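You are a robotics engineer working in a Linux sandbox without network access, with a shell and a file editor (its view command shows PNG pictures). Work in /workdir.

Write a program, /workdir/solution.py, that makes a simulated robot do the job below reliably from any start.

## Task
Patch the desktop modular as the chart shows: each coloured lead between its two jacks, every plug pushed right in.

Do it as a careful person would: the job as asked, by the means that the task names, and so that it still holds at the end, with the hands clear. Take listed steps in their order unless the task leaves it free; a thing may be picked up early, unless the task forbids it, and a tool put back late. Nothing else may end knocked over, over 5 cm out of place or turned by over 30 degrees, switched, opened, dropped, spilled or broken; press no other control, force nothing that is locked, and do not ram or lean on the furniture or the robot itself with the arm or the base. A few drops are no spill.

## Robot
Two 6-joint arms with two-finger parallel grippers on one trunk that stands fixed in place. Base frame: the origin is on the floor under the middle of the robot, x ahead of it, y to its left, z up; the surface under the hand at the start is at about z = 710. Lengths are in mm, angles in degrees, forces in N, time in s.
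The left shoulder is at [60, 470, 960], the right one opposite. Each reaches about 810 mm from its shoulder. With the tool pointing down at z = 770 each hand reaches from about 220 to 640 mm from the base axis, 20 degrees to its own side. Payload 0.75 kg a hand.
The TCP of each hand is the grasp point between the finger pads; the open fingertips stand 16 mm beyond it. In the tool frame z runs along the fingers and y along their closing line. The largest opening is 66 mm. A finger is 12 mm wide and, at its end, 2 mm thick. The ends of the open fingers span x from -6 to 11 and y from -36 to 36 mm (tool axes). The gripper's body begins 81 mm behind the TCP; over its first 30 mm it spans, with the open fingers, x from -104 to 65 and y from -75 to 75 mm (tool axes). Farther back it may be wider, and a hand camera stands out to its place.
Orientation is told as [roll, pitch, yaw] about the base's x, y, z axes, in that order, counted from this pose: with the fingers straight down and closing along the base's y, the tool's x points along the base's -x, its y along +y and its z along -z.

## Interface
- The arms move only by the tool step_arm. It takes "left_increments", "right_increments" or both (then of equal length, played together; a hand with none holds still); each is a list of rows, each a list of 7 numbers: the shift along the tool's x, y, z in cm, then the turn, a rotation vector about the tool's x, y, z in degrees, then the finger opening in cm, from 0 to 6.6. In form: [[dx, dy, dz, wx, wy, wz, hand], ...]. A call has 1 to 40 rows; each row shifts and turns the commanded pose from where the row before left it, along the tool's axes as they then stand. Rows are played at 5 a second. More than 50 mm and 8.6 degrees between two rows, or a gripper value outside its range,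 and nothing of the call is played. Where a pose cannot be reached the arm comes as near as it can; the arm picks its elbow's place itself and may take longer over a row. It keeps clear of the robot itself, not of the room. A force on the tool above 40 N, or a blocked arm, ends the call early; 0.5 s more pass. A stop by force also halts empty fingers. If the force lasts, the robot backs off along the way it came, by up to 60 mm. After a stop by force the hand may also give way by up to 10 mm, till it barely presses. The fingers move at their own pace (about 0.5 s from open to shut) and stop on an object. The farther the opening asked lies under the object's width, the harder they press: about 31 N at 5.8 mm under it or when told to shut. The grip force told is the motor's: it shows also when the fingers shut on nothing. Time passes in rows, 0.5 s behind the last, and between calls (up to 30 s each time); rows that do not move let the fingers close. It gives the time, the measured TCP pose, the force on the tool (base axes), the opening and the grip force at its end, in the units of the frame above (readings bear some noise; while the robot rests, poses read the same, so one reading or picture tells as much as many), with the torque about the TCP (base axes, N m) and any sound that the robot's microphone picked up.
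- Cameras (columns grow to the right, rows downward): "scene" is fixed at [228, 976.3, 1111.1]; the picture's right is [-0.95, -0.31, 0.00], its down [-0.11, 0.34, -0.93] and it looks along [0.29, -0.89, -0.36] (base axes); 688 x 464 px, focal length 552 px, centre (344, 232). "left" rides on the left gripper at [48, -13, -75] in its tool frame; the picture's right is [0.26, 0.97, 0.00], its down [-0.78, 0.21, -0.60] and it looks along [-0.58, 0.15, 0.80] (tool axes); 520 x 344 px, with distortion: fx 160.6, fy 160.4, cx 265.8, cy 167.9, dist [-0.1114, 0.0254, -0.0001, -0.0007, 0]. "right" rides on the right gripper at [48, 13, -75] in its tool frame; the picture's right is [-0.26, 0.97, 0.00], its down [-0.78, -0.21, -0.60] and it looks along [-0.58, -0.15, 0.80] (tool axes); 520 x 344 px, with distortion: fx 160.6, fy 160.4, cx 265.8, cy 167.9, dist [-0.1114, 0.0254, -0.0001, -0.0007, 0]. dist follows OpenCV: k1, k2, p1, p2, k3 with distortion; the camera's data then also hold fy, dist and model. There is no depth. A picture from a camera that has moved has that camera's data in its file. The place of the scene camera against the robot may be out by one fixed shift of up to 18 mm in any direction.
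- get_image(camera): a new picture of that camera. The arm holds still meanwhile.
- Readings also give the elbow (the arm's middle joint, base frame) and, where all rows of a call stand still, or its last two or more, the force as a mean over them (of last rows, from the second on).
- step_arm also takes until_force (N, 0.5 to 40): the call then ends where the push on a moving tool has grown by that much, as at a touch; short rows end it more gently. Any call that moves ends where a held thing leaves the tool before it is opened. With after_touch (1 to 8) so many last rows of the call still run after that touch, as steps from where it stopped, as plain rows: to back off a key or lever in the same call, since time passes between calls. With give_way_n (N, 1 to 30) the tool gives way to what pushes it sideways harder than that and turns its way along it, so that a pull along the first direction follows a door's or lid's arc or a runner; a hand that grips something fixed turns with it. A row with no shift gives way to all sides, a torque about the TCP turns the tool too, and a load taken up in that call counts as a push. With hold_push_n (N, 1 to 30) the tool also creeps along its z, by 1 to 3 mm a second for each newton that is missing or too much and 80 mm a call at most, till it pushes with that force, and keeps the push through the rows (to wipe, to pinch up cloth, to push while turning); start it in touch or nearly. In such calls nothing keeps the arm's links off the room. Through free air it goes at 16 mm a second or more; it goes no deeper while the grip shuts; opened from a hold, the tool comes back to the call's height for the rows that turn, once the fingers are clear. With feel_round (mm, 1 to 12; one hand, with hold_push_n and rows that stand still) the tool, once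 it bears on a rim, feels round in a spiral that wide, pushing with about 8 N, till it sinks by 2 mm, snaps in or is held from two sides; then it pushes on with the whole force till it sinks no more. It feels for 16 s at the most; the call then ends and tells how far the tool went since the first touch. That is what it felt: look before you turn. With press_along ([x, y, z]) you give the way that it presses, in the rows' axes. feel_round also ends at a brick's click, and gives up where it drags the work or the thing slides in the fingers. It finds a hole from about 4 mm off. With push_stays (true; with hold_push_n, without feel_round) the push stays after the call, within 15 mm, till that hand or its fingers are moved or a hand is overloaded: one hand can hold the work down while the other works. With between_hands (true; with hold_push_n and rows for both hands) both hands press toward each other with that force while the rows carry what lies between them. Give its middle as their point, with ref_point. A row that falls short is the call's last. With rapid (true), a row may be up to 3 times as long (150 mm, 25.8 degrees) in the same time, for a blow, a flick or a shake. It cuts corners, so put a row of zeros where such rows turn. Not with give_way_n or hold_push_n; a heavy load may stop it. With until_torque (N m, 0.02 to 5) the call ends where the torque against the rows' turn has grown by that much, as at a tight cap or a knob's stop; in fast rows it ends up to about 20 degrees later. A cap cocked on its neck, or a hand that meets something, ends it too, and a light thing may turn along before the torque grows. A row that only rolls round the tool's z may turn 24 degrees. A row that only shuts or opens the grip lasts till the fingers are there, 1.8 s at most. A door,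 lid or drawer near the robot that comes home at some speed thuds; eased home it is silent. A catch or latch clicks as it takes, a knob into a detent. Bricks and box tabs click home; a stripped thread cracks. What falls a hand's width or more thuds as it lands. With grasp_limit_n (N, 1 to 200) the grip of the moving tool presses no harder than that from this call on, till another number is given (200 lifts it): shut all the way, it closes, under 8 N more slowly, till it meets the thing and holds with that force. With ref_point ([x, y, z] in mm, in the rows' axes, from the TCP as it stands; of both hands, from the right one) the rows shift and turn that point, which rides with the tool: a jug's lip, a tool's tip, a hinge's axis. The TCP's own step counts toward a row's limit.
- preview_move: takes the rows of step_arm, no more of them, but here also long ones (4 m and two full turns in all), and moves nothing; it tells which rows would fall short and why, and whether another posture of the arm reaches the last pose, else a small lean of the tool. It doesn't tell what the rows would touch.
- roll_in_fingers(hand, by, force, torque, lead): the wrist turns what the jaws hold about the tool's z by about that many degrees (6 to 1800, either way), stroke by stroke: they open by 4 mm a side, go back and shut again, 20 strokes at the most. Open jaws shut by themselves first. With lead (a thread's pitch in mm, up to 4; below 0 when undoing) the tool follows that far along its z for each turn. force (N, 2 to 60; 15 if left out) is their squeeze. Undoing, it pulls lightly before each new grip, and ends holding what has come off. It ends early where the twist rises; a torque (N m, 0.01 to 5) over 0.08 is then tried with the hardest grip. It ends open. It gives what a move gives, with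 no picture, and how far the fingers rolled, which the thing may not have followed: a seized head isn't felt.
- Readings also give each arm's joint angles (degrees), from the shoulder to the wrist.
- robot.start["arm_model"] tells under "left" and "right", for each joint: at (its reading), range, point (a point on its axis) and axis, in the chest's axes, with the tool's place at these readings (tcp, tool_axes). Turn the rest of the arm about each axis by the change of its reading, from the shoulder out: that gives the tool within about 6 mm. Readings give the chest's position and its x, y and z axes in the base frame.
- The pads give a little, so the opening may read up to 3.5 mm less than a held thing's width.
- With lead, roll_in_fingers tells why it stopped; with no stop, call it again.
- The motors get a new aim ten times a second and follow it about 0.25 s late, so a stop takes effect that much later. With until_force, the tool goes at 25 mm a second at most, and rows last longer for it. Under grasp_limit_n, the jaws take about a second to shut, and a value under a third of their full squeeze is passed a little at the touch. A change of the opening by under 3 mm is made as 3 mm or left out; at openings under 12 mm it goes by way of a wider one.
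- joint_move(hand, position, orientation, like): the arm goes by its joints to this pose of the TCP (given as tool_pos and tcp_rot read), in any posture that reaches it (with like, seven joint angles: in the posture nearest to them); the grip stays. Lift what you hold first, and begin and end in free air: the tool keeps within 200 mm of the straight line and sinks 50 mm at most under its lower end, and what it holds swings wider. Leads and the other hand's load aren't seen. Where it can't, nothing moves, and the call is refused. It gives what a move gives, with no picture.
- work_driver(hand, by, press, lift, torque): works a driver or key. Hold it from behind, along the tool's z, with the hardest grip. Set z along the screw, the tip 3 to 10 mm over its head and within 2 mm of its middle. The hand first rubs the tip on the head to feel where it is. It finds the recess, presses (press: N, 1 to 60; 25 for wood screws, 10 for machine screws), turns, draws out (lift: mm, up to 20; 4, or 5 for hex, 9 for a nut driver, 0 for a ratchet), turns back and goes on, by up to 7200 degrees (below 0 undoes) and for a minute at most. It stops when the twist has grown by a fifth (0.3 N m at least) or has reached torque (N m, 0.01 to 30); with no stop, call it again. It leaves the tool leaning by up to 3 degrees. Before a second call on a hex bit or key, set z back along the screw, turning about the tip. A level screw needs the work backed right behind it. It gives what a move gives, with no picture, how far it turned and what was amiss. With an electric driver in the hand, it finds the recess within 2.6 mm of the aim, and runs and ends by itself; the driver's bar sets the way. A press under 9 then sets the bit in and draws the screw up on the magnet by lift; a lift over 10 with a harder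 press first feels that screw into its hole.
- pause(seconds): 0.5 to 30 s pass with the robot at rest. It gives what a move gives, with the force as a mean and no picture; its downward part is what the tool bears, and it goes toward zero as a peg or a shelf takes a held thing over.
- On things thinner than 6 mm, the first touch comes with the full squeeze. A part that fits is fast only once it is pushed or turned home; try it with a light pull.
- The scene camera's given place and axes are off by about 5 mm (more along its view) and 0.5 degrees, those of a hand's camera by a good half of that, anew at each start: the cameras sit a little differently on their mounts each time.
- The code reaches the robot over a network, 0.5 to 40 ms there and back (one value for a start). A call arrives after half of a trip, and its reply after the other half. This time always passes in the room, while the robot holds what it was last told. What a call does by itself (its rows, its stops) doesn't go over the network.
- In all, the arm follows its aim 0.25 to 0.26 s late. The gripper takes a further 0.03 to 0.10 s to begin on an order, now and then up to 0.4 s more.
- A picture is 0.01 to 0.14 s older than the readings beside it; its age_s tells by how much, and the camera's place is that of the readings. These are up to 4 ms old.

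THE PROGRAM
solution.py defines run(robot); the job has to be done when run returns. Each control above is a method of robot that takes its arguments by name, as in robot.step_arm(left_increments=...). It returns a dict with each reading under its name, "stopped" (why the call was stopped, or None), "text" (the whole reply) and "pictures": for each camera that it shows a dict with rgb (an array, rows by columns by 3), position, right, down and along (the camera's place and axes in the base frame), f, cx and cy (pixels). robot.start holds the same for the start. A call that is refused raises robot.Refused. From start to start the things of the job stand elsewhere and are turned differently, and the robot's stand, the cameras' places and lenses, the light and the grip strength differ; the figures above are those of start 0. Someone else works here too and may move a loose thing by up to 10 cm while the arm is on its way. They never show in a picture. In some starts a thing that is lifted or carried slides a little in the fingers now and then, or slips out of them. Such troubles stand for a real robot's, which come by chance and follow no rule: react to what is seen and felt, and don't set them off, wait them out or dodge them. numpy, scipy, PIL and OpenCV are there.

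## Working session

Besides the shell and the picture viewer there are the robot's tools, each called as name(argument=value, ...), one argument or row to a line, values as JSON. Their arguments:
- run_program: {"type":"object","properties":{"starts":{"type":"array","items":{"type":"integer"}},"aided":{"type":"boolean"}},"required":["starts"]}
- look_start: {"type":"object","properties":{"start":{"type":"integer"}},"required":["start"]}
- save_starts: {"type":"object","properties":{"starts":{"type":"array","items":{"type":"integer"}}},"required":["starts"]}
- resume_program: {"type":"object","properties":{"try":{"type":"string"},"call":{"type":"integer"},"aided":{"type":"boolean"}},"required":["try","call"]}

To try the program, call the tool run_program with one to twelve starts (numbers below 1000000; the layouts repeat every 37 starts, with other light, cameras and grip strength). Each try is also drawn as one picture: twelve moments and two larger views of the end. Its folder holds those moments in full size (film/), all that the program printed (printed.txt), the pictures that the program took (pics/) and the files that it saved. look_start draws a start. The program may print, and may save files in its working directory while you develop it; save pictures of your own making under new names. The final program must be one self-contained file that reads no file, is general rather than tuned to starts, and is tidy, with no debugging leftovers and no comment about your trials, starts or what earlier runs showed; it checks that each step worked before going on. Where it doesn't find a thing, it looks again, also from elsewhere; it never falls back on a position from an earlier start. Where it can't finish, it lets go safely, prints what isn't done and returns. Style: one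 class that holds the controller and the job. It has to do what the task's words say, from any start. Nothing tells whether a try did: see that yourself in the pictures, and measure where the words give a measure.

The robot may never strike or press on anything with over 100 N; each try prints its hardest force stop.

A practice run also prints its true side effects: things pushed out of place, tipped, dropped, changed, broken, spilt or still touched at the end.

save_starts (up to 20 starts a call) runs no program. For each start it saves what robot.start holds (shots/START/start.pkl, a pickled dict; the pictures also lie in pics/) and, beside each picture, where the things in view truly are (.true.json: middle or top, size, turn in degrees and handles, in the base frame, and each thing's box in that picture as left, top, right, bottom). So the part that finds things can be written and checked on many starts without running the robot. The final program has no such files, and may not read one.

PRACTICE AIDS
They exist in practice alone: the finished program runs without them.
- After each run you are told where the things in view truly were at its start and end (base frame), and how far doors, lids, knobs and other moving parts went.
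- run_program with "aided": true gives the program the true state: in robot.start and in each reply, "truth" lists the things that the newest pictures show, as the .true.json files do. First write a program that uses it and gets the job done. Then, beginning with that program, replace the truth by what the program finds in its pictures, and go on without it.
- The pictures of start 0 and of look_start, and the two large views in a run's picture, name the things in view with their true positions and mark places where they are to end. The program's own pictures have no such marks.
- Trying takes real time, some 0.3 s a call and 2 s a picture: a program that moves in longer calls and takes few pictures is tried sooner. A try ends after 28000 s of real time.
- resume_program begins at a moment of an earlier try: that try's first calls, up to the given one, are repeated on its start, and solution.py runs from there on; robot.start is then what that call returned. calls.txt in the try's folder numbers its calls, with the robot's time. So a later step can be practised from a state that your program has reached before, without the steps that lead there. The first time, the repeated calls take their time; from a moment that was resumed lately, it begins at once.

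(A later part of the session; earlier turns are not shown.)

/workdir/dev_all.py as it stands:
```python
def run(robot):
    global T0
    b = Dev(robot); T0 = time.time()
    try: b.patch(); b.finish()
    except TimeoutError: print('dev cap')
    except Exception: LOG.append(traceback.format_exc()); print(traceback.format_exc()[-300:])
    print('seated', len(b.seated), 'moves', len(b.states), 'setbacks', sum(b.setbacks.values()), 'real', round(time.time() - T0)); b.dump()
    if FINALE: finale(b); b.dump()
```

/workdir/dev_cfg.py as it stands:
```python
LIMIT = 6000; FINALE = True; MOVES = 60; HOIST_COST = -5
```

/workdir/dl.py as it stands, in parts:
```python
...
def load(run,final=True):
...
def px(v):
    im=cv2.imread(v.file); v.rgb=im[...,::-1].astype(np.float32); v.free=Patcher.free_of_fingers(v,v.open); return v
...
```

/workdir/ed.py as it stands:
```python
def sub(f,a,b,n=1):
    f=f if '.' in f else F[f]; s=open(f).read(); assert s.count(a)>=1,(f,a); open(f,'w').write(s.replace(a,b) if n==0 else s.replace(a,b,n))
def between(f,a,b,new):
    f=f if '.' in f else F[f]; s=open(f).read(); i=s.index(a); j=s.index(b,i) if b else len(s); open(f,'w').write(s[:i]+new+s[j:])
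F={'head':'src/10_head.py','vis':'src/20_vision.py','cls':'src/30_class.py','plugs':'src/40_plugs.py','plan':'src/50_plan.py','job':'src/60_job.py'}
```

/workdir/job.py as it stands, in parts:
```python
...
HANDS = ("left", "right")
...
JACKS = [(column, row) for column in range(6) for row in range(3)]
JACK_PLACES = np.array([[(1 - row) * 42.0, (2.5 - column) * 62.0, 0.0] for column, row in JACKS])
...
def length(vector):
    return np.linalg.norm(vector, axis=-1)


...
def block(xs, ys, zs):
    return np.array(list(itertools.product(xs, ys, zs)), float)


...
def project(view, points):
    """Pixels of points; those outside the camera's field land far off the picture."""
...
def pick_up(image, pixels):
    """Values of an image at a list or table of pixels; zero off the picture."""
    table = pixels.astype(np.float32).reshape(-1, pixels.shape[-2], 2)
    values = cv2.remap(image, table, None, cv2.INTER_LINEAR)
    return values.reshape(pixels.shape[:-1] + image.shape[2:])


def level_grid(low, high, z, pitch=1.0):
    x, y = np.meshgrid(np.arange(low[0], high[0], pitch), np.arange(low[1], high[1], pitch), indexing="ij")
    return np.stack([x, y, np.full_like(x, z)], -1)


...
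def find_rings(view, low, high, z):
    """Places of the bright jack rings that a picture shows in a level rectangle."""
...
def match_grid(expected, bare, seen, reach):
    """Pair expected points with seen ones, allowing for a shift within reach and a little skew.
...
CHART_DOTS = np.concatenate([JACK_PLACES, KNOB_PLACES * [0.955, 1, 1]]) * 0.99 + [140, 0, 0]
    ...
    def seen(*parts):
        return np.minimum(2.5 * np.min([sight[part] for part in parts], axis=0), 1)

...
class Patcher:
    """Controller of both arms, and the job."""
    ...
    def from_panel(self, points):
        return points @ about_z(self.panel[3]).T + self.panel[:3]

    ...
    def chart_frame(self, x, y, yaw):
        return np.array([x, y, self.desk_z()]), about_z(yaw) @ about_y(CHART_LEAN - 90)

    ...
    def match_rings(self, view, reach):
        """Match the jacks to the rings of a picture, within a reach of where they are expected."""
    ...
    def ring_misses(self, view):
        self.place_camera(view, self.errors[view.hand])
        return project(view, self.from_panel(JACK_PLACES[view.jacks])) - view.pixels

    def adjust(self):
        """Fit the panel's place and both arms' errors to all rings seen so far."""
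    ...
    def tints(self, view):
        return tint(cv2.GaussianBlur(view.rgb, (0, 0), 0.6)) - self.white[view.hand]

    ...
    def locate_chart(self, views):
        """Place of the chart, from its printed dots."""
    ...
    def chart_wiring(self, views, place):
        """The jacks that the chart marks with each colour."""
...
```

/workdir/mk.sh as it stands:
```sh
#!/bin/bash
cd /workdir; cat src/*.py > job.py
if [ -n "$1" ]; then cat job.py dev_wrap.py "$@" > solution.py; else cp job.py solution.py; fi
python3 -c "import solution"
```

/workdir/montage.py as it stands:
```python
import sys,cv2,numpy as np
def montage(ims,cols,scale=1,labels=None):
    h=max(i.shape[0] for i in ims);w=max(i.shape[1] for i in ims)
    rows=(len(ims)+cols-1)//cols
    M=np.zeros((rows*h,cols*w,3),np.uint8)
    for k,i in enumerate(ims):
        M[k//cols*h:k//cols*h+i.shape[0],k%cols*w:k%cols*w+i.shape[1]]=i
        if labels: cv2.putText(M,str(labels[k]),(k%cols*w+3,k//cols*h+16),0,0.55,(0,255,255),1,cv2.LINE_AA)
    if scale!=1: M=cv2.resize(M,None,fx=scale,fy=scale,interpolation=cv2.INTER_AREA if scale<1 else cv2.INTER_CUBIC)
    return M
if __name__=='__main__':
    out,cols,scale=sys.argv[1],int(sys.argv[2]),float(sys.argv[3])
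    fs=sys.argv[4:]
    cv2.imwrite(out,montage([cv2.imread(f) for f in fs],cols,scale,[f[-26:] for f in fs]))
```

run_program(
  starts=[37,39,40,42,44,45,50,53,56,60],
  aided=true,
)

```text
start 37: the program ran to its end; ended at 2633 s after 1803 calls; force stops 1, the hardest at 40 N; side effects: none; picture: runs/032_start37/film.png
truly, at the start (base frame, mm): blue patch lead middle [465.0, 554.0, 713.0]; blue patch plug middle [608.0, 513.0, 717.0], turned -114.0 degrees; blue patch plug middle [591.0, 476.0, 717.0], turned -114.0 degrees; orange patch lead middle [545.0, 336.0, 713.0]; orange patch plug middle [674.0, 366.0, 717.0], turned -63.0 degrees; orange patch plug middle [692.0, 330.0, 717.0], turned -63.0 degrees; yellow patch lead middle [448.0, 278.0, 713.0]; yellow patch plug middle [580.0, 308.0, 717.0], turned -66.0 degrees; yellow patch plug middle [597.0, 272.0, 717.0], turned -65.0 degrees; purple patch lead middle [427.0, -234.0, 713.0]; purple patch plug middle [567.0, -187.0, 717.0], turned -79.0 degrees; purple patch plug middle [575.0, -226.0, 717.0], turned -79.0 degrees; green patch lead middle [550.0, -201.0, 715.0]; green patch plug middle [697.0, -187.0, 717.0], turned -101.0 degrees; green patch plug middle [690.0, -226.0, 717.0], turned -101.0 degrees; red patch lead middle [461.0, -348.0, 713.0]
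truly, at the end (base frame, mm): blue patch lead middle [460.0, 89.0, 761.0]; blue patch plug middle [427.0, 73.0, 751.0], turned 74.0 degrees; blue patch plug middle [393.0, 28.0, 754.0], turned -96.0 degrees; orange patch lead middle [377.0, -3.0, 799.0]; orange patch plug middle [351.0, 30.0, 754.0], turned 104.0 degrees; orange patch plug middle [430.0, -98.0, 754.0], turned -13.0 degrees; yellow patch lead middle [376.0, 138.0, 769.0]; yellow patch plug middle [441.0, 150.0, 754.0], turned 102.0 degrees; yellow patch plug middle [402.0, 214.0, 754.0], turned 102.0 degrees; purple patch lead middle [428.0, -6.0, 788.0]; purple patch plug middle [388.0, -96.0, 754.0], turned 74.0 degrees; purple patch plug middle [349.0, -32.0, 754.0], turned 37.0 degrees; green patch lead middle [342.0, 257.0, 743.0]; green patch plug middle [360.0, 215.0, 767.0], turned -66.0 degrees; green patch plug middle [396.0, 377.0, 717.0], turned -145.0 degrees; red patch lead middle [451.0, 86.0, 789.0]
dev cap
seated 9 moves 40 setbacks 39.0 real 6195
TRUE OK 7 of 12

start 39: the program ran to its end; ended at 1955 s after 1347 calls; force stops 1, the hardest at 40 N; side effects: none; picture: runs/032_start39/film.png
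truly, at the start (base frame, mm): blue patch lead middle [411.0, 411.0, 713.0]; blue patch plug middle [557.0, 439.0, 717.0], turned -87.0 degrees; blue patch plug middle [559.0, 399.0, 717.0], turned -87.0 degrees; orange patch lead middle [503.0, 234.0, 715.0]; orange patch plug middle [615.0, 321.0, 717.0], turned -67.0 degrees; orange patch plug middle [651.0, 284.0, 717.0], turned -64.0 degrees; yellow patch lead middle [519.0, 208.0, 716.0]; yellow patch plug middle [666.0, 216.0, 716.0], turned -93.0 degrees; yellow patch plug middle [665.0, 186.0, 716.0], turned -95.0 degrees; purple patch lead middle [433.0, -305.0, 713.0]; purple patch plug middle [580.0, -285.0, 717.0], turned -90.0 degrees; purple patch plug middle [580.0, -325.0, 717.0], turned -90.0 degrees; green patch lead middle [315.0, -422.0, 713.0]; green patch plug middle [454.0, -368.0, 717.0], turned -77.0 degrees; green patch plug middle [463.0, -407.0, 717.0], turned -76.0 degrees; red patch lead middle [498.0, -414.0, 713.0]
truly, at the end (base frame, mm): blue patch lead middle [347.0, -129.0, 775.0]; blue patch plug middle [366.0, -28.0, 754.0], turned -30.0 degrees; blue patch plug middle [412.0, -87.0, 754.0], turned 156.0 degrees; orange patch lead middle [450.0, -184.0, 781.0]; orange patch plug middle [462.0, -208.0, 755.0], turned 17.0 degrees; orange patch plug middle [370.0, -90.0, 754.0], turned -51.0 degrees; yellow patch lead middle [364.0, 78.0, 792.0]; yellow patch plug middle [446.0, 39.0, 754.0], turned -43.0 degrees; yellow patch plug middle [401.0, 98.0, 755.0], turned 7.0 degrees; purple patch lead middle [337.0, -158.0, 757.0]; purple patch plug middle [374.0, -152.0, 755.0], turned -63.0 degrees; purple patch plug middle [420.0, -211.0, 754.0], turned 157.0 degrees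; green patch lead middle [374.0, -36.0, 774.0]; green patch plug middle [458.0, -146.0, 755.0], turned 136.0 degrees; green patch plug middle [359.0, 96.0, 755.0], turned 135.0 degrees; red patch lead middle [435.0, -21.0, 784.0]
All leads are patched.
seated 12 moves 31 setbacks 24.5 real 4026
TRUE OK 10 of 12

start 40: the program ran to its end; ended at 1680 s after 1202 calls; force stops 3, the hardest at 40 N; side effects: none; picture: runs/032_start40/film.png
truly, at the start (base frame, mm): blue patch lead middle [436.0, 470.0, 713.0]; orange patch lead middle [456.0, 325.0, 713.0]; orange patch plug middle [601.0, 357.0, 717.0], turned -85.0 degrees; orange patch plug middle [604.0, 317.0, 717.0], turned -85.0 degrees; yellow patch lead middle [407.0, 260.0, 713.0]; yellow patch plug middle [555.0, 271.0, 717.0], turned -94.0 degrees; yellow patch plug middle [552.0, 231.0, 717.0], turned -94.0 degrees; purple patch lead middle [415.0, -241.0, 713.0]; purple patch plug middle [564.0, -238.0, 717.0], turned -97.0 degrees; purple patch plug middle [559.0, -278.0, 717.0], turned -97.0 degrees; green patch lead middle [412.0, -330.0, 713.0]; green patch plug middle [560.0, -317.0, 717.0], turned -93.0 degrees; green patch plug middle [558.0, -356.0, 717.0], turned -93.0 degrees; red patch lead middle [404.0, -423.0, 713.0]; red patch plug middle [551.0, -445.0, 717.0], turned -106.0 degrees; red patch plug middle [540.0, -483.0, 717.0], turned -106.0 degrees
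truly, at the end (base frame, mm): blue patch lead middle [427.0, 10.0, 768.0]; blue patch plug middle [414.0, 24.0, 754.0], turned 109.0 degrees; blue patch plug middle [460.0, -35.0, 754.0], turned -167.0 degrees; orange patch lead middle [535.0, -74.0, 790.0]; orange patch plug middle [418.0, -38.0, 755.0], turned 117.0 degrees; orange patch plug middle [510.0, -156.0, 755.0], turned 171.0 degrees; yellow patch lead middle [479.0, 125.0, 781.0]; yellow patch plug middle [447.0, 150.0, 754.0], turned 96.0 degrees; yellow patch plug middle [493.0, 91.0, 755.0], turned -59.0 degrees; purple patch lead middle [503.0, -86.0, 775.0]; purple patch plug middle [422.0, -100.0, 755.0], turned -87.0 degrees; purple patch plug middle [469.0, -159.0, 754.0], turned 81.0 degrees; green patch lead middle [421.0, 30.0, 771.0]; green patch plug middle [506.0, -94.0, 755.0], turned -120.0 degrees; green patch plug middle [405.0, 147.0, 754.0], turned 99.0 degrees; red patch lead middle [517.0, 66.0, 806.0]
All leads are patched.
seated 12 moves 32 setbacks 23.0 real 3308
TRUE OK 10 of 12

start 42: the program ran to its end; ended at 2417 s after 1694 calls; force stops 2, the hardest at 40 N; side effects: none; picture: runs/032_start42/film.png
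truly, at the start (base frame, mm): blue patch lead middle [402.0, 458.0, 713.0]; blue patch plug middle [547.0, 428.0, 717.0], turned -110.0 degrees; blue patch plug middle [534.0, 390.0, 717.0], turned -110.0 degrees; orange patch lead middle [501.0, 283.0, 713.0]; orange patch plug middle [646.0, 314.0, 717.0], turned -86.0 degrees; orange patch plug middle [649.0, 274.0, 717.0], turned -86.0 degrees; yellow patch lead middle [501.0, 213.0, 713.0]; yellow patch plug middle [648.0, 231.0, 717.0], turned -91.0 degrees; yellow patch plug middle [648.0, 191.0, 717.0], turned -91.0 degrees; purple patch lead middle [466.0, -289.0, 713.0]; purple patch plug middle [615.0, -288.0, 717.0], turned -101.0 degrees; purple patch plug middle [607.0, -327.0, 717.0], turned -101.0 degrees; green patch lead middle [587.0, -366.0, 713.0]; green patch plug middle [732.0, -328.0, 717.0], turned -87.0 degrees; green patch plug middle [734.0, -368.0, 717.0], turned -87.0 degrees; red patch lead middle [561.0, -506.0, 713.0]
truly, at the end (base frame, mm): blue patch lead middle [511.0, -84.0, 784.0]; blue patch plug middle [482.0, -82.0, 755.0], turned 62.0 degrees; blue patch plug middle [438.0, -21.0, 754.0], turned -170.0 degrees; orange patch lead middle [503.0, -158.0, 793.0]; orange patch plug middle [529.0, -204.0, 755.0], turned 68.0 degrees; orange patch plug middle [440.0, -83.0, 754.0], turned 39.0 degrees; yellow patch lead middle [447.0, 37.0, 767.0]; yellow patch plug middle [477.0, 104.0, 755.0], turned 102.0 degrees; yellow patch plug middle [520.0, 43.0, 754.0], turned -12.0 degrees; purple patch lead middle [519.0, -134.0, 779.0]; purple patch plug middle [442.0, -145.0, 755.0], turned -124.0 degrees; purple patch plug middle [486.0, -206.0, 754.0], turned 82.0 degrees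; green patch lead middle [449.0, -34.0, 781.0]; green patch plug middle [434.0, 103.0, 754.0], turned 118.0 degrees; green patch plug middle [527.0, -142.0, 755.0], turned 129.0 degrees; red patch lead middle [430.0, -13.0, 786.0]
All leads are patched.
seated 12 moves 44 setbacks 39.5 real 5978
TRUE OK 10 of 12

start 44: the program ran to its end; ended at 2382 s after 1602 calls; force stops 7, the hardest at 40 N; side effects: none; picture: runs/032_start44/film.png
truly, at the start (base frame, mm): blue patch lead middle [474.0, 471.0, 713.0]; blue patch plug middle [613.0, 523.0, 717.0], turned -77.0 degrees; blue patch plug middle [622.0, 484.0, 717.0], turned -77.0 degrees; orange patch lead middle [435.0, 403.0, 714.0]; orange patch plug middle [587.0, 421.0, 717.0], turned -92.0 degrees; orange patch plug middle [576.0, 390.0, 717.0], turned -82.0 degrees; yellow patch lead middle [398.0, 358.0, 714.0]; yellow patch plug middle [541.0, 334.0, 717.0], turned -111.0 degrees; yellow patch plug middle [536.0, 297.0, 717.0], turned -107.0 degrees; purple patch lead middle [421.0, -223.0, 713.0]; purple patch plug middle [565.0, -187.0, 717.0], turned -84.0 degrees; purple patch plug middle [569.0, -227.0, 717.0], turned -84.0 degrees; green patch lead middle [462.0, -311.0, 714.0]; green patch plug middle [605.0, -270.0, 717.0], turned -83.0 degrees; green patch plug middle [610.0, -309.0, 717.0], turned -82.0 degrees; red patch lead middle [493.0, -348.0, 714.0]
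truly, at the end (base frame, mm): blue patch lead middle [460.0, -4.0, 790.0]; blue patch plug middle [427.0, 84.0, 754.0], turned 103.0 degrees; blue patch plug middle [465.0, 20.0, 754.0], turned -74.0 degrees; orange patch lead middle [520.0, 1.0, 792.0]; orange patch plug middle [423.0, 22.0, 754.0], turned -161.0 degrees; orange patch plug middle [499.0, -107.0, 754.0], turned 3.0 degrees; yellow patch lead middle [453.0, 142.0, 768.0]; yellow patch plug middle [477.0, 205.0, 754.0], turned 94.0 degrees; yellow patch plug middle [515.0, 140.0, 754.0], turned -31.0 degrees; purple patch lead middle [494.0, -32.0, 775.0]; purple patch plug middle [419.0, -40.0, 754.0], turned -126.0 degrees; purple patch plug middle [457.0, -104.0, 754.0], turned 91.0 degrees; green patch lead middle [495.0, 89.0, 778.0]; green patch plug middle [435.0, 208.0, 754.0], turned 94.0 degrees; green patch plug middle [503.0, -45.0, 754.0], turned 179.0 degrees; red patch lead middle [486.0, 107.0, 771.0]
truly, parts that move: oscillator tune knob turns from 0 (shut) to 270 (open) degrees: 135 at the start, 135 to 135 on the way, 135 at the end; sequencer tempo knob turns from 0 (shut) to 270 (open) degrees: 135 at the start, 135 to 135 on the way, 135 at the end; envelope decay knob turns from 0 (shut) to 270 (open) degrees: 135 at the start, 135 to 135 on the way, 135 at the end; filter colour knob turns from 0 (shut) to 270 (open) degrees: 135 at the start, 135 to 135 on the way, 135 at the end; amplifier gain knob turns from 0 (shut) to 270 (open) degrees: 135 at the start, 135 to 135 on the way, 135 at the end; wobbler rate knob turns from 0 (shut) to 270 (open) degrees: 135 at the start, 135 to 135 on the way, 135 at the end; step eight button slides from 0 (shut) to 2 (open) mm: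 -0 at the start, -0 to -0 on the way, -0 at the end
dev cap
seated 11 moves 53 setbacks 63.5 real 6152
TRUE OK 10 of 12

start 45: the program ran to its end; ended at 91 s after 79 calls; force stops 0; side effects: none; picture: runs/032_start45/film.png
truly, at the start (base frame, mm): blue patch lead middle [556.0, 262.0, 714.0]; blue patch plug middle [701.0, 262.0, 717.0], turned -90.0 degrees; blue patch plug middle [701.0, 222.0, 717.0], turned -90.0 degrees; orange patch lead middle [450.0, 249.0, 713.0]; orange patch plug middle [597.0, 263.0, 717.0], turned -93.0 degrees; orange patch plug middle [596.0, 223.0, 717.0], turned -92.0 degrees; yellow patch lead middle [333.0, 175.0, 713.0]; yellow patch plug middle [481.0, 184.0, 717.0], turned -95.0 degrees; yellow patch plug middle [478.0, 144.0, 717.0], turned -95.0 degrees; purple patch lead middle [420.0, -365.0, 715.0]; purple patch plug middle [568.0, -343.0, 717.0], turned -88.0 degrees; purple patch plug middle [565.0, -382.0, 717.0], turned -87.0 degrees; green patch lead middle [316.0, -396.0, 714.0]; green patch plug middle [462.0, -416.0, 718.0], turned -107.0 degrees; green patch plug middle [452.0, -458.0, 717.0], turned -107.0 degrees; red patch lead middle [574.0, -440.0, 713.0]
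truly, at the end (base frame, mm): blue patch lead middle [556.0, 262.0, 714.0]; blue patch plug middle [701.0, 262.0, 717.0], turned -90.0 degrees; blue patch plug middle [701.0, 222.0, 717.0], turned -90.0 degrees; orange patch lead middle [450.0, 249.0, 713.0]; orange patch plug middle [597.0, 263.0, 717.0], turned -93.0 degrees; orange patch plug middle [596.0, 223.0, 717.0], turned -92.0 degrees; yellow patch lead middle [333.0, 175.0, 713.0]; yellow patch plug middle [481.0, 184.0, 717.0], turned -95.0 degrees; yellow patch plug middle [478.0, 144.0, 717.0], turned -95.0 degrees; purple patch lead middle [420.0, -365.0, 715.0]; purple patch plug middle [568.0, -343.0, 717.0], turned -88.0 degrees; purple patch plug middle [565.0, -382.0, 717.0], turned -87.0 degrees; green patch lead middle [316.0, -396.0, 714.0]; green patch plug middle [462.0, -416.0, 718.0], turned -107.0 degrees; green patch plug middle [452.0, -458.0, 717.0], turned -107.0 degrees; red patch lead middle [574.0, -440.0, 713.0]
truly, parts that move: sequencer tempo knob turns from 0 (shut) to 270 (open) degrees: 135 at the start, 135 to 135 on the way, 135 at the end; oscillator tune knob turns from 0 (shut) to 270 (open) degrees: 135 at the start, 135 to 135 on the way, 135 at the end
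~~~~~~~~~^^^^^^
  File "solution.py", line 2061, in f
    r = inner(s, *a, **k); s.tag = old
  File "solution.py", line 988, in calibrate
    raise GiveUp(f"the {hand} arm could not be calibrated on the modular's jacks")
<run_path>.GiveUp: the left arm could not be calibrated on the modular's jacks

seated 0 moves 0 setbacks 0 real 66
TRUE OK 0 of 12

start 50: the program ran to its end; ended at 2527 s after 1817 calls; force stops 1, the hardest at 40 N; side effects: none; picture: runs/032_start50/film.png
truly, at the start (base frame, mm): blue patch lead middle [345.0, 421.0, 713.0]; blue patch plug middle [482.0, 478.0, 717.0], turned -75.0 degrees; blue patch plug middle [492.0, 440.0, 717.0], turned -75.0 degrees; orange patch lead middle [382.0, 346.0, 713.0]; orange patch plug middle [529.0, 367.0, 717.0], turned -89.0 degrees; orange patch plug middle [529.0, 327.0, 717.0], turned -89.0 degrees; yellow patch lead middle [447.0, 242.0, 713.0]; yellow patch plug middle [588.0, 282.0, 717.0], turned -78.0 degrees; yellow patch plug middle [597.0, 242.0, 717.0], turned -78.0 degrees; purple patch lead middle [376.0, -302.0, 713.0]; purple patch plug middle [506.0, -231.0, 717.0], turned -69.0 degrees; purple patch plug middle [520.0, -268.0, 717.0], turned -69.0 degrees; green patch lead middle [491.0, -302.0, 717.0]; green patch plug middle [640.0, -311.0, 717.0], turned -104.0 degrees; green patch plug middle [630.0, -350.0, 717.0], turned -104.0 degrees; red patch lead middle [278.0, -413.0, 713.0]
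truly, at the end (base frame, mm): blue patch lead middle [313.0, -16.0, 769.0]; blue patch plug middle [334.0, 37.0, 755.0], turned 50.0 degrees; blue patch plug middle [378.0, -24.0, 754.0], turned -34.0 degrees; orange patch lead middle [414.0, -81.0, 773.0]; orange patch plug middle [423.0, -147.0, 754.0], turned 73.0 degrees; orange patch plug middle [336.0, -25.0, 754.0], turned 101.0 degrees; yellow patch lead middle [345.0, 89.0, 774.0]; yellow patch plug middle [373.0, 162.0, 754.0], turned 93.0 degrees; yellow patch plug middle [416.0, 101.0, 755.0], turned -71.0 degrees; purple patch lead middle [391.0, -48.0, 773.0]; purple patch plug middle [381.0, -148.0, 754.0], turned 82.0 degrees; purple patch plug middle [337.0, -87.0, 754.0], turned 131.0 degrees; green patch lead middle [322.0, 39.0, 777.0]; green patch plug middle [331.0, 161.0, 754.0], turned 115.0 degrees; green patch plug middle [422.0, -85.0, 754.0], turned -171.0 degrees; red patch lead middle [444.0, 162.0, 762.0]
dev cap
seated 10 moves 46 setbacks 45.0 real 6167
TRUE OK 10 of 12

start 53: the program ran to its end; ended at 2633 s after 1881 calls; force stops 2, the hardest at 40 N; side effects: none; picture: runs/032_start53/film.png
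truly, at the start (base frame, mm): blue patch lead middle [330.0, 360.0, 715.0]; blue patch plug middle [440.0, 466.0, 717.0], turned -55.0 degrees; blue patch plug middle [461.0, 422.0, 717.0], turned -51.0 degrees; orange patch lead middle [385.0, 356.0, 716.0]; orange patch plug middle [534.0, 358.0, 717.0], turned -95.0 degrees; orange patch plug middle [529.0, 326.0, 716.0], turned -97.0 degrees; yellow patch lead middle [441.0, 278.0, 713.0]; yellow patch plug middle [589.0, 274.0, 717.0], turned -99.0 degrees; yellow patch plug middle [583.0, 234.0, 717.0], turned -99.0 degrees; purple patch lead middle [425.0, -250.0, 714.0]; purple patch plug middle [576.0, -238.0, 717.0], turned -91.0 degrees; purple patch plug middle [568.0, -275.0, 717.0], turned -97.0 degrees; green patch lead middle [541.0, -298.0, 714.0]; green patch plug middle [687.0, -282.0, 717.0], turned -91.0 degrees; green patch plug middle [686.0, -322.0, 717.0], turned -90.0 degrees; red patch lead middle [415.0, -328.0, 716.0]
truly, at the end (base frame, mm): blue patch lead middle [403.0, -68.0, 824.0]; blue patch plug middle [407.0, -29.0, 754.0], turned 118.0 degrees; blue patch plug middle [367.0, 34.0, 754.0], turned -125.0 degrees; orange patch lead middle [292.0, -5.0, 761.0]; orange patch plug middle [276.0, -84.0, 717.0], turned -167.0 degrees; orange patch plug middle [364.0, -28.0, 770.0], turned 56.0 degrees; yellow patch lead middle [423.0, 131.0, 771.0]; yellow patch plug middle [414.0, 157.0, 754.0], turned 88.0 degrees; yellow patch plug middle [453.0, 93.0, 754.0], turned -23.0 degrees; purple patch lead middle [368.0, -104.0, 771.0]; purple patch plug middle [362.0, -90.0, 754.0], turned -107.0 degrees; purple patch plug middle [402.0, -153.0, 754.0], turned 87.0 degrees;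 green patch lead middle [378.0, 22.0, 835.0]; green patch plug middle [371.0, 158.0, 754.0], turned 74.0 degrees; green patch plug middle [446.0, -93.0, 755.0], turned -3.0 degrees; red patch lead middle [463.0, 82.0, 795.0]
dev cap
seated 10 moves 45 setbacks 55.5 real 6253
TRUE OK 8 of 12

start 56: the program ran to its end; ended at 153 s after 81 calls; force stops 0; side effects: none; picture: runs/032_start56/film.png
truly, at the start (base frame, mm): blue patch lead middle [446.0, 506.0, 713.0]; blue patch plug middle [590.0, 472.0, 717.0], turned -111.0 degrees; blue patch plug middle [576.0, 435.0, 717.0], turned -111.0 degrees; orange patch lead middle [457.0, 332.0, 716.0]; orange patch plug middle [592.0, 394.0, 717.0], turned -72.0 degrees; orange patch plug middle [605.0, 345.0, 717.0], turned -76.0 degrees; yellow patch lead middle [506.0, 331.0, 714.0]; yellow patch plug middle [647.0, 265.0, 717.0], turned -124.0 degrees; yellow patch plug middle [608.0, 234.0, 717.0], turned -116.0 degrees; purple patch lead middle [435.0, -232.0, 713.0]; purple patch plug middle [584.0, -224.0, 717.0], turned -98.0 degrees; purple patch plug middle [578.0, -264.0, 717.0], turned -98.0 degrees; green patch lead middle [410.0, -353.0, 713.0]; green patch plug middle [554.0, -318.0, 717.0], turned -84.0 degrees; green patch plug middle [558.0, -358.0, 717.0], turned -84.0 degrees; red patch lead middle [408.0, -435.0, 713.0]
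truly, at the end (base frame, mm): blue patch lead middle [446.0, 506.0, 713.0]; blue patch plug middle [590.0, 472.0, 717.0], turned -111.0 degrees; blue patch plug middle [576.0, 435.0, 717.0], turned -111.0 degrees; orange patch lead middle [457.0, 332.0, 716.0]; orange patch plug middle [592.0, 394.0, 717.0], turned -72.0 degrees; orange patch plug middle [605.0, 345.0, 717.0], turned -76.0 degrees; yellow patch lead middle [506.0, 331.0, 714.0]; yellow patch plug middle [647.0, 265.0, 717.0], turned -124.0 degrees; yellow patch plug middle [608.0, 234.0, 717.0], turned -116.0 degrees; purple patch lead middle [435.0, -232.0, 713.0]; purple patch plug middle [584.0, -224.0, 717.0], turned -98.0 degrees; purple patch plug middle [578.0, -264.0, 717.0], turned -98.0 degrees; green patch lead middle [410.0, -353.0, 713.0]; green patch plug middle [554.0, -318.0, 717.0], turned -84.0 degrees; green patch plug middle [558.0, -358.0, 717.0], turned -84.0 degrees; red patch lead middle [408.0, -435.0, 713.0]
in patch
    self.wiring = self.read_chart()
                  ~~~~~~~~~~~~~~~^^
  File "solution.py", line 2061, in f
    r = inner(s, *a, **k); s.tag = old
  File "solution.py", line 1045, in read_chart
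    raise GiveUp("the chart could not be read")
<run_path>.GiveUp: the chart could not be read

seated 0 moves 0 setbacks 0 real 103
TRUE OK 0 of 12

start 60: the program ran to its end; ended at 2224 s after 1495 calls; force stops 5, the hardest at 40 N; side effects: none; picture: runs/032_start60/film.png
truly, at the start (base frame, mm): blue patch lead middle [391.0, 408.0, 713.0]; blue patch plug middle [537.0, 387.0, 717.0], turned -106.0 degrees; blue patch plug middle [527.0, 348.0, 717.0], turned -106.0 degrees; orange patch lead middle [478.0, 324.0, 713.0]; orange patch plug middle [626.0, 317.0, 717.0], turned -100.0 degrees; orange patch plug middle [619.0, 277.0, 717.0], turned -100.0 degrees; yellow patch lead middle [374.0, 187.0, 713.0]; yellow patch plug middle [517.0, 225.0, 717.0], turned -83.0 degrees; yellow patch plug middle [522.0, 185.0, 717.0], turned -83.0 degrees; purple patch lead middle [498.0, -274.0, 734.0]; purple patch plug middle [641.0, -274.0, 717.0], turned -96.0 degrees; purple patch plug middle [637.0, -314.0, 717.0], turned -96.0 degrees; green patch lead middle [383.0, -349.0, 713.0]; green patch plug middle [531.0, -355.0, 717.0], turned -100.0 degrees; green patch plug middle [524.0, -394.0, 717.0], turned -100.0 degrees; red patch lead middle [512.0, -450.0, 713.0]
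truly, at the end (base frame, mm): blue patch lead middle [304.0, -73.0, 776.0]; blue patch plug middle [349.0, -38.0, 754.0], turned 173.0 degrees; blue patch plug middle [391.0, -99.0, 754.0], turned -17.0 degrees; orange patch lead middle [439.0, -164.0, 780.0]; orange patch plug middle [349.0, -100.0, 754.0], turned 61.0 degrees; orange patch plug middle [435.0, -223.0, 754.0], turned 45.0 degrees; yellow patch lead middle [400.0, 54.0, 770.0]; yellow patch plug middle [390.0, 87.0, 754.0], turned 92.0 degrees; yellow patch plug middle [432.0, 25.0, 754.0], turned -32.0 degrees; purple patch lead middle [401.0, -146.0, 777.0]; purple patch plug middle [393.0, -223.0, 754.0], turned 110.0 degrees; purple patch plug middle [350.0, -162.0, 754.0], turned -20.0 degrees; green patch lead middle [451.0, -12.0, 781.0]; green patch plug middle [434.0, -161.0, 754.0], turned 106.0 degrees; green patch plug middle [348.0, 86.0, 754.0], turned 51.0 degrees; red patch lead middle [381.0, -21.0, 779.0]
All leads are patched.
seated 12 moves 41 setbacks 46.0 real 5014
TRUE OK 10 of 12
```

```bash
cd /workdir
cat runs/032_start45/log.txt | cut -c1-200 | head; cat runs/032_start56/log.txt | cut -c1-250 | head; cat t_w.py; ls runs/032_start45/pics | head -50 | tr '\n' ' '; ls runs/032_start56/pics | tr '\n' ' '
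```

```text
1  swing_to left to [52. 15. 77. -0. 89. 51.] -> True
2  swing_to right to [41. 12. 94.  0. 75. 41.] -> True
Traceback (most recent call last):
  File "solution.py", line 2138, in run
    try: b.patch(); b.finish()
         ~~~~~~~^^
  File "solution.py", line 1967, in patch
    self.calibrate(hand)
    ~~~~~~~~~~~~~~^^^^^^
  File "solution.py", line 2061, in f
1  swing_to left to [50.  8. 83. -0. 90. 50.] -> True
2  swing_to right to [54. 25. 73. -0. 83. 54.] -> True
22  calibrate [409.4  10.4 745.    0.8] [ 0.   0.2 -0.6 -0.3 -0.3 -0.7 -6.5  1.4  2.7 -0.4 -0.1 -0. ] 9 -> None
42  calibrate [409.8  10.6 746.1   0.6] [-0.7 -0.3 -0.4  2.5 -0.8  2.2 -0.   0.1  0.4 -0.3  0.1  0.1] 18 -> None
Traceback (most recent call last):
  File "solution.py", line 2138, in run
    try: b.patch(); b.finish()
         ~~~~~~~^^
  File "solution.py", line 1968, in patch
    self.wiring = self.read_chart()
import sys
from dl import *
ims=[];lab=[]
for a in sys.argv[1:]:
    run,n=a.split(':'); run=run if 'start' in run else LAST.split('_')[0]+'_start'+run
    if run!=globals().get('LAST'): b,V=load(run); LAST=run
    v=min(V,key=lambda v:abs(v.n-int(n))); px(v)
    im=(255*(v.rgb[...,::-1]/255)**0.7).astype(np.uint8)[::-1,::-1].copy() if v.tool[1][2,0]<-0.2 else (255*(v.rgb[...,::-1]/255)**0.7).astype(np.uint8).copy()
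    ims.append(im[:, 60:460]); lab.append(f'{run[9:]}:{v.n} {v.tag[:8]}')
cv2.imwrite('v.png',montage(ims,3,1,lab))
000_left.json 000_left.png 000_right.json 000_right.png 000_scene.json 000_scene.png 006_left.json 006_left.png 008_left.json 008_left.png 010_left.json 010_left.png 013_left.json 013_left.png 015_left.json 015_left.png 018_left.json 018_left.png 020_left.json 020_left.png 022_left.json 022_left.png 025_left.json 025_left.png 027_left.json 027_left.png 029_left.json 029_left.png 032_left.json 032_left.png 034_left.json 034_left.png 036_left.json 036_left.png 039_left.json 039_left.png 041_left.json 041_left.png 043_left.json 043_left.png 046_left.json 046_left.png 048_left.json 048_left.png 050_left.json 050_left.png 053_left.json 053_left.png 055_left.json 055_left.png 000_left.json 000_left.png 000_right.json 000_right.png 000_scene.json 000_scene.png 006_left.json 006_left.png 008_left.json 008_left.png 011_left.json 011_left.png 013_left.json 013_left.png 016_left.json 016_left.png 018_left.json 018_left.png 022_left.json 022_left.png 024_left.json 024_left.png 027_left.json 027_left.png 031_right.json 031_right.png 034_right.json 034_right.png 036_right.json 036_right.png 039_right.json 039_right.png 041_right.json 041_right.png 044_right.json 044_right.png 048_right.json 048_right.png 050_right.json 050_right.png 053_right.json 053_right.png 056_right.json 056_right.png 060_left.json 060_left.png 064_right.json 064_right.png 068_left.json 068_left.png 072_right.json 072_right.png 076_left.json 076_left.png 078_left.json 078_left.png 080_left.json 080_left.png 082_left.json 082_left.png 085_left.json 085_left.png 087_left.json 087_left.png 091_right.json 091_right.png 093_right.json 093_right.png 095_right.json 095_right.png 097_right.json 097_right.png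 100_right.json 100_right.png 
```

```bash
cd /workdir; cat dl.py; python3 t_w.py 032_start45:4 45:6 45:8 032_start56:44 56:46 56:48
```

```text
import pickle,cv2,numpy as np,glob,sys
from job import *
from montage import montage
np.set_printoptions(suppress=True,linewidth=200,precision=2)
def load(run,final=True):
    run=f'runs/{run}' if not run.startswith('runs') else run
    L=pickle.load(open(run+'/log.pkl','rb')); b=Patcher.__new__(Patcher); b.panel=L['panel']; b.errors=L['errors']; b.chart=L['chart']; b.plugged={}; b.calls=L['calls']; b.log=L; b.white=L.get('white',{}); b.standing={}; b.seated=set()
    V=[]
    F=sorted([f for f in glob.glob(run+'/pics/*.png') if 'scene' not in f and not f.split('/')[-1].startswith('000')],key=lambda f:int(f.split('/')[-1].split('_')[0])); F=F[len(F)-len(L['views']):]
    for d,f in zip(L['views'],F):
        v=SimpleNamespace(**d); v.file=f; V.append(v); assert v.hand in f
        if final: b.place_camera(v,b.errors[v.hand])
    return b,V
def px(v):
    im=cv2.imread(v.file); v.rgb=im[...,::-1].astype(np.float32); v.free=Patcher.free_of_fingers(v,v.open); return v
def show(v,gamma=0.8):
    im=(255*(px(v).rgb[...,::-1]/255)**gamma).astype(np.uint8).copy()
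    cs,_=cv2.findContours((v.free<0.5).astype(np.uint8),cv2.RETR_LIST,cv2.CHAIN_APPROX_NONE); cv2.drawContours(im,cs,-1,(255,0,255),1); return im
def tplugs(v): return [t for t in (v.truth or []) if t['name'].endswith('plug')]
def scatter(x,y,c=None,w=270,h=190,yl=None,title=''):
    im=np.full((h,w,3),255,np.uint8); x=np.array(x,float); y=np.array(y,float); yl=yl or (y.min()-1e-6,y.max()+1e-6)
    X=lambda a:int(8+(a-x.min())/(np.ptp(x)+1e-9)*(w-16)); Y=lambda a:int(h-8-(a-yl[0])/(yl[1]-yl[0])*(h-16))
    cv2.line(im,(0,Y(0)),(w,Y(0)),(200,200,200)); cv2.line(im,(X(0),0),(X(0),h),(200,200,200)); cv2.rectangle(im,(0,0),(w-1,h-1),(0,0,0))
    for i in range(len(x)): cv2.circle(im,(X(x[i]),Y(y[i])),2,(0,0,220) if c is not None and c[i]>0 else (220,0,0),-1)
    cv2.putText(im,f'{title} x {x.min():.2f}..{x.max():.2f} y {yl[0]:.1f}..{yl[1]:.1f}',(3,12),0,0.38,(0,0,0),1,cv2.LINE_AA); return im
```

View /workdir/v.png

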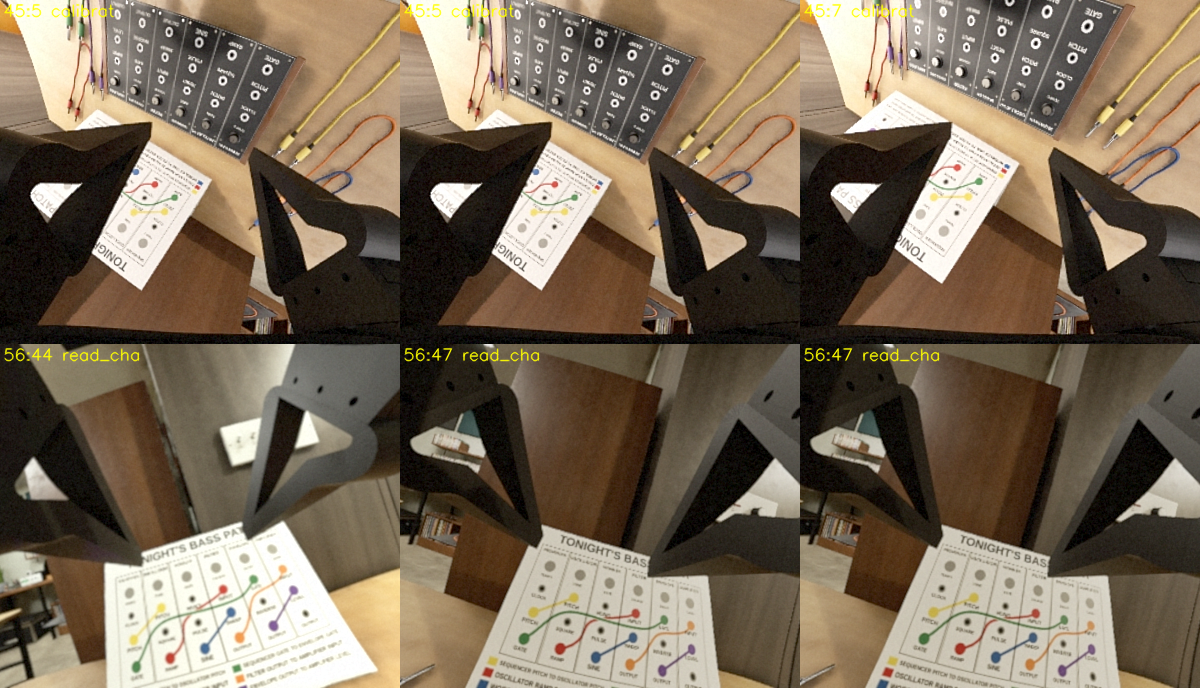

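```bash
cd /workdir; cat > t_a.py <<'EOF'
from dl import *
b,V=load('032_start45'); b.panel=np.array([410.,0,744,0]); b.errors={h:np.zeros(12) for h in HANDS}
for v in V[:22]:
    px(v); n=b.match_rings(v,250); e=b.from_panel(JACK_PLACES)
    r=find_rings(v,e.min(0)-310,e.max(0)+280,744)
    print(v.n,v.position.round(),n,len(r),getattr(v,'shift',None))
b,V=load('032_start56')
W=[px(v) for v in V if v.tag=='read_chart']
for k in range(2,len(W)+1):
    p=b.locate_chart(W[:k]); print(k,np.round(p,1),b.chart_wiring(W[:k],p))
views=W; origin,axes=b.chart_frame(*p)
spots = (CHART_DOTS[:len(JACKS), None] + block((-3, 0, 3), (-3, 0, 3), (0,))) @ axes.T + origin
T=np.array([pick_up(b.tints(view), project(view, spots)).mean(1) for view in views])
print(b.white)
for j,t in zip(JACKS,T.transpose(1,0,2)): print(j,t[:3].round(2).tolist())
print([t for t in V[-1].truth if 'chart' in t['name']],[t for v in W for t in v.truth if 'chart' in t['name']][:1])
EOF
python3 t_a.py
```

```text
5 [ 371.   70. 1033.] 15 25 [ 10.47 -17.73]
7 [ 431.   73. 1033.] 12 20 [12.9  -8.76]
9 [ 311.   68. 1037.] 15 22 [ 10.51 -26.99]
11 [ 370.  -21. 1036.] 15 22 [ 28.96 -24.66]
13 [ 431.  -21. 1031.] 12 18 [ 25.89 -15.97]
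15 [ 310.  -21. 1031.] 15 20 [ 21.9  -92.16]
17 [ 371.  159. 1036.] 14 23 [-7.38 -7.13]
19 [ 430.  163. 1032.] 12 16 [ 28.68 -58.91]
21 [ 310.  161. 1039.] 17 23 [-17.6  -69.06]
23 [ 368.   70. 1034.] 15 24 [ 10.35 -17.77]
25 [ 431.   73. 1031.] 11 18 [12.8  -8.54]
27 [ 310.   69. 1034.] 15 22 [  9.83 -27.35]
29 [ 371.  -19. 1033.] 15 22 [ 28.19 -24.37]
31 [ 433.  -20. 1030.] 12 18 [ 25.54 -15.33]
33 [ 310.  -19. 1031.] 13 18 [ 21.34 -93.38]
35 [ 372.  161. 1033.] 14 23 [-8.31 -6.85]
37 [ 433.  161. 1031.] 12 15 [ 29.25 -59.51]
39 [ 310.  160. 1035.] 18 24 [-17.7  -69.16]
41 [ 373.   74. 1034.] 15 24 [  9.59 -17.25]
43 [ 430.   73. 1030.] 11 18 [12.56 -9.06]
45 [ 309.   70. 1036.] 15 22 [ 10.   -27.18]
47 [ 368.  -20. 1034.] 15 22 [ 28.39 -24.64]
2 [651.2  25.    3.2] None
3 [651.1  25.1   3.2] None
4 [650.9  25.    3.2] None
5 [651.2  24.5   3.5] None
6 [650.8  25.    3.2] None
{'left': array([ 0.05, -0.15], dtype=float32), 'right': array([-0.01, -0.08], dtype=float32)}
(0, 0) [[0.36000001430511475, -0.3799999952316284], [0.44999998807907104, -0.49000000953674316], [0.3700000047683716, -0.38999998569488525]]
(0, 1) [[0.3499999940395355, -0.30000001192092896], [0.5400000214576721, -0.28999999165534973], [0.36000001430511475, -0.28999999165534973]]
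(0, 2) [[0.1899999976158142, -0.23999999463558197], [0.25, -0.3700000047683716], [0.15000000596046448, -0.20999999344348907]]
(1, 0) [[0.019999999552965164, -0.03999999910593033], [0.029999999329447746, -0.07999999821186066], [0.019999999552965164, -0.07000000029802322]]
(1, 1) [[0.10000000149011612, -0.699999988079071], [0.10000000149011612, -0.8500000238418579], [0.10999999940395355, -0.7699999809265137]]
(1, 2) [[-0.4000000059604645, -0.4099999964237213], [-0.5400000214576721, -0.5], [-0.44999998807907104, -0.44999998807907104]]
(2, 0) [[0.10000000149011612, -0.7400000095367432], [0.10000000149011612, -0.8700000047683716], [0.10999999940395355, -0.7900000214576721]]
(2, 1) [[0.029999999329447746, -0.07000000029802322], [0.029999999329447746, -0.10999999940395355], [0.03999999910593033, -0.09000000357627869]]
(2, 2) [[1.0800000429153442, -0.17000000178813934], [1.2999999523162842, -0.1899999976158142], [1.1399999856948853, -0.18000000715255737]]
(3, 0) [[0.029999999329447746, -0.07000000029802322], [0.029999999329447746, -0.10999999940395355], [0.029999999329447746, -0.07999999821186066]]
(3, 1) [[0.029999999329447746, -0.10000000149011612], [0.05000000074505806, -0.11999999731779099], [0.03999999910593033, -0.09000000357627869]]
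(3, 2) [[-0.4000000059604645, 0.4300000071525574], [-0.47999998927116394, 0.5], [-0.4099999964237213, 0.4399999976158142]]
(4, 0) [[1.0099999904632568, -0.11999999731779099], [0.949999988079071, -0.10999999940395355], [0.9200000166893005, -0.10000000149011612]]
(4, 1) [[-0.3700000047683716, 0.41999998688697815], [-0.3700000047683716, 0.44999998807907104], [-0.3400000035762787, 0.4099999964237213]]
(4, 2) [[0.5799999833106995, -0.7099999785423279], [0.5600000023841858, -0.699999988079071], [0.5699999928474426, -0.7099999785423279]]
(5, 0) [[-0.3700000047683716, -0.38999998569488525], [-0.3199999928474426, -0.30000001192092896], [-0.3199999928474426, -0.3400000035762787]]
(5, 1) [[0.029999999329447746, -0.07999999821186066], [0.029999999329447746, -0.03999999910593033], [0.029999999329447746, -0.07000000029802322]]
(5, 2) [[0.3700000047683716, 0.6100000143051147], [0.3499999940395355, 0.6100000143051147], [0.3499999940395355, 0.5899999737739563]]
[] []
```

```bash
cd /workdir; cat > t_a.py <<'EOF'
from dl import *
b,V=load('032_start45'); b.panel=np.array([410.,0,744,0]); b.errors={h:np.zeros(12) for h in HANDS}
ims=[]
for v in [V[0],V[3],V[5],V[8]]:
    px(v); n=b.match_rings(v,250); e=b.from_panel(JACK_PLACES)
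    r=find_rings(v,e.min(0)-310,e.max(0)+280,744)
    g=level_grid((250,-380),(560,200),744); im=pick_up(v.rgb,project(v,g))[...,::-1].astype(np.uint8).copy()
    for p in r: cv2.circle(im,(int(p[1]+380),int(p[0]-250)),9,(0,0,255),1)
    b2=Patcher.__new__(Patcher); b2.panel=np.array([423,-116,743,2.])
    for p in b2.from_panel(JACK_PLACES): cv2.circle(im,(int(p[1]+380),int(p[0]-250)),2,(0,255,0),-1)
    ims.append(im[::-1,::-1].copy())
cv2.imwrite('v.png',montage(ims,2,1,['0','3','5','8']))
EOF
python3 t_a.py
```

```text
(no output)
```

View /workdir/v.png

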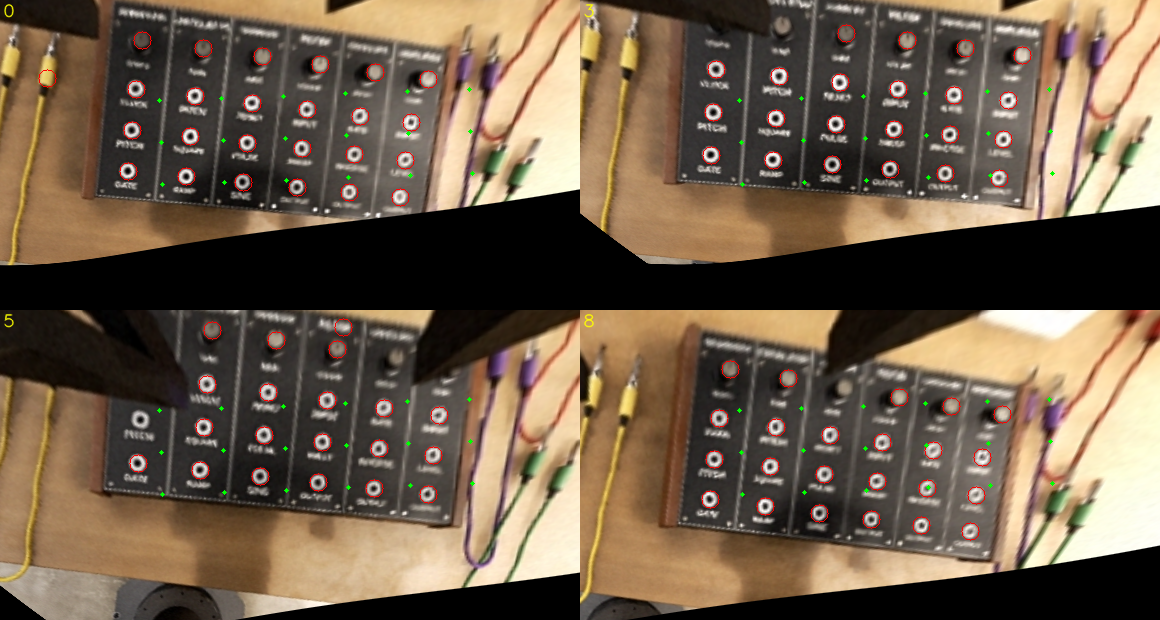

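```bash
cd /workdir; python3 - <<'EOF'
from ed import *
between('head','def match_grid(',None,'''def match_grid(expected, bare, seen, reach):
    """Pair expected points with seen ones, allowing for a shift within reach, some skew and some perspective.

    Nothing should be seen at the bare points. Gives the indices into both lists and the shift of the middle.
    """
    points = np.concatenate([expected, bare])
    wanted = np.arange(len(points)) < len(expected)
    x, y = (points - expected.mean(0)).T / 100
    basis, restraint = np.column_stack([x ** 0, x, y, x * y, y * y]), np.diag([1e-6, 0.05, 0.05, 0.5, 0.5])
    offsets = seen[None] - points[:, None]
    best, result = 0, ([], [], np.zeros(2))
    for anchor, index in zip(*np.nonzero(length(offsets[wanted]) <= reach)):
        field = np.tile(offsets[anchor, index], (len(points), 1))
        for radius, limit in ((70, 16), (140, 12), (200, 11), (400, 9), (400, 5)) if reach > 10 else ((400, 3),):
            misses = length(offsets - field[:, None])
            near = wanted & (misses.min(1) < limit) & (length(points - points[anchor]) < radius)
            warp = np.linalg.solve(basis[near].T @ basis[near] + restraint, basis[near].T @ offsets[near, misses.argmin(1)[near]])
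            field = basis @ warp
        left = length(offsets - field[:, None]).min(1)
        score = (np.sum(1 - np.minimum(left[near] / 5, 1) ** 2) - np.sum(left[~wanted] < 10)
                 - length(warp[0]) / reach - np.sum(warp[1:] ** 2) / 600)
        if score > best:
            best, result = score, (np.nonzero(near)[0], misses.argmin(1)[near], warp[0])
    return result

''')
EOF
./mk.sh dev_cfg.py dev_all.py; cat > t_a.py <<'EOF'
from dl import *
b,V=load('032_start45')
for v in V[:9]:
    b.panel=np.array([410.,0,744,0]); b.errors={h:np.zeros(12) for h in HANDS}; b.ring_views=[]
    px(v); n=b.match_rings(v,250); print(v.n,v.position.round(),n,v.shift,end=' ')
    b.panel=b.panel+[*v.shift,0,0]; b.ring_views=[v]; b.adjust(); print(b.panel,b.errors['left'][:9].round(1),np.median(length(b.ring_misses(v))).round(2),b.match_rings(v,4))
EOF
python3 t_a.py; grep -h calibrate runs/03[02]*/log.txt | grep -v '[a-z]$' | grep -o '\] \[.*\]' | python3 -c "
import sys,re,numpy as np
np.set_printoptions(suppress=True,linewidth=200,precision=1)
A=np.array([[float(x) for x in re.findall(r'-?\d+\.?\d*',l)] for l in sys.stdin]); print(len(A),A.std(0),np.abs(A).max(0))"
```

```text
5 [ 371.   70. 1033.] 18 [  4.25 -75.15] [415.1  -77.23 744.1   -1.03] [-4.2 -2.5  2.   5.6  2.  -0.   0.7  1.7 -0.6] 0.48 18
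7 [ 431.   73. 1033.] 13 [  8.15 -65.8 ] [419.09 -67.86 744.08  -2.17] [-4.2 -1.8  0.9  4.7  2.2 -1.1  0.7  1.6 -0.6] 0.58 13
9 [ 311.   68. 1037.] 18 [  3.01 -85.05] [417.8  -96.35 744.49  -1.46] [-3.4 -1.4  0.6  6.4  0.5 -0.5  1.2  4.3 -1.1] 0.14 17
11 [ 370.  -21. 1036.] 18 [ 23.29 -85.53] [ 429.06 -110.11  744.14   -1.95] [-2.  -0.1 -0.2  5.6 -1.3  1.  -0.3  0.4 -0.1] 0.11 18
13 [ 431.  -21. 1031.] 12 [ 26.14 -16.99] [433.5  -41.57 744.13  -1.74] [-1.9 -0.3 -0.3  5.6 -1.4  0.7 -0.7 -0.1 -0.3] 0.2 12
15 [ 310.  -21. 1031.] 16 [ 21.69 -93.91] [ 412.86 -125.23  744.07   -2.78] [-0.3 -0.2 -0.2  5.5 -1.4  1.4 -0.3  0.2 -0. ] 0.16 16
17 [ 371.  159. 1036.] 16 [-13.53 -61.48] [397.96 -65.11 744.37  -1.49] [-6.1 -4.   3.9  6.   2.8 -2.9  1.   2.8 -0.8] 0.73 15
19 [ 430.  163. 1032.] 13 [ 28.98 -58.47] [439.54 -61.12 743.85   0.81] [-7.2  0.4  1.   7.9  4.6 -0.9  0.3  1.6 -0.9] 1.05 10
21 [ 310.  161. 1039.] 18 [-17.79 -71.34] [393.47 -74.37 743.95  -1.13] [-4.6 -5.8  4.3  5.7  3.4 -0.4  0.9  2.3 -1.1] 0.45 18
numpy/_core/_methods.py:222: RuntimeWarning: Degrees of freedom <= 0 for slice
  ret = _var(a, axis=axis, dtype=dtype, out=out, ddof=ddof,
numpy/_core/_methods.py:180: RuntimeWarning: invalid value encountered in divide
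  arrmean = um.true_divide(arrmean, div, out=arrmean,
numpy/_core/_methods.py:214: RuntimeWarning: invalid value encountered in scalar divide
  ret = ret.dtype.type(ret / rcount)
Traceback (most recent call last):
  File "<string>", line 4, in <module>
    A=np.array([[float(x) for x in re.findall(r'-?\d+\.?\d*',l)] for l in sys.stdin]); print(len(A),A.std(0),np.abs(A).max(0))
                                                                                                             ~~~~~~~~~~~~~^^^
ValueError: zero-size array to reduction operation maximum which has no identity
```

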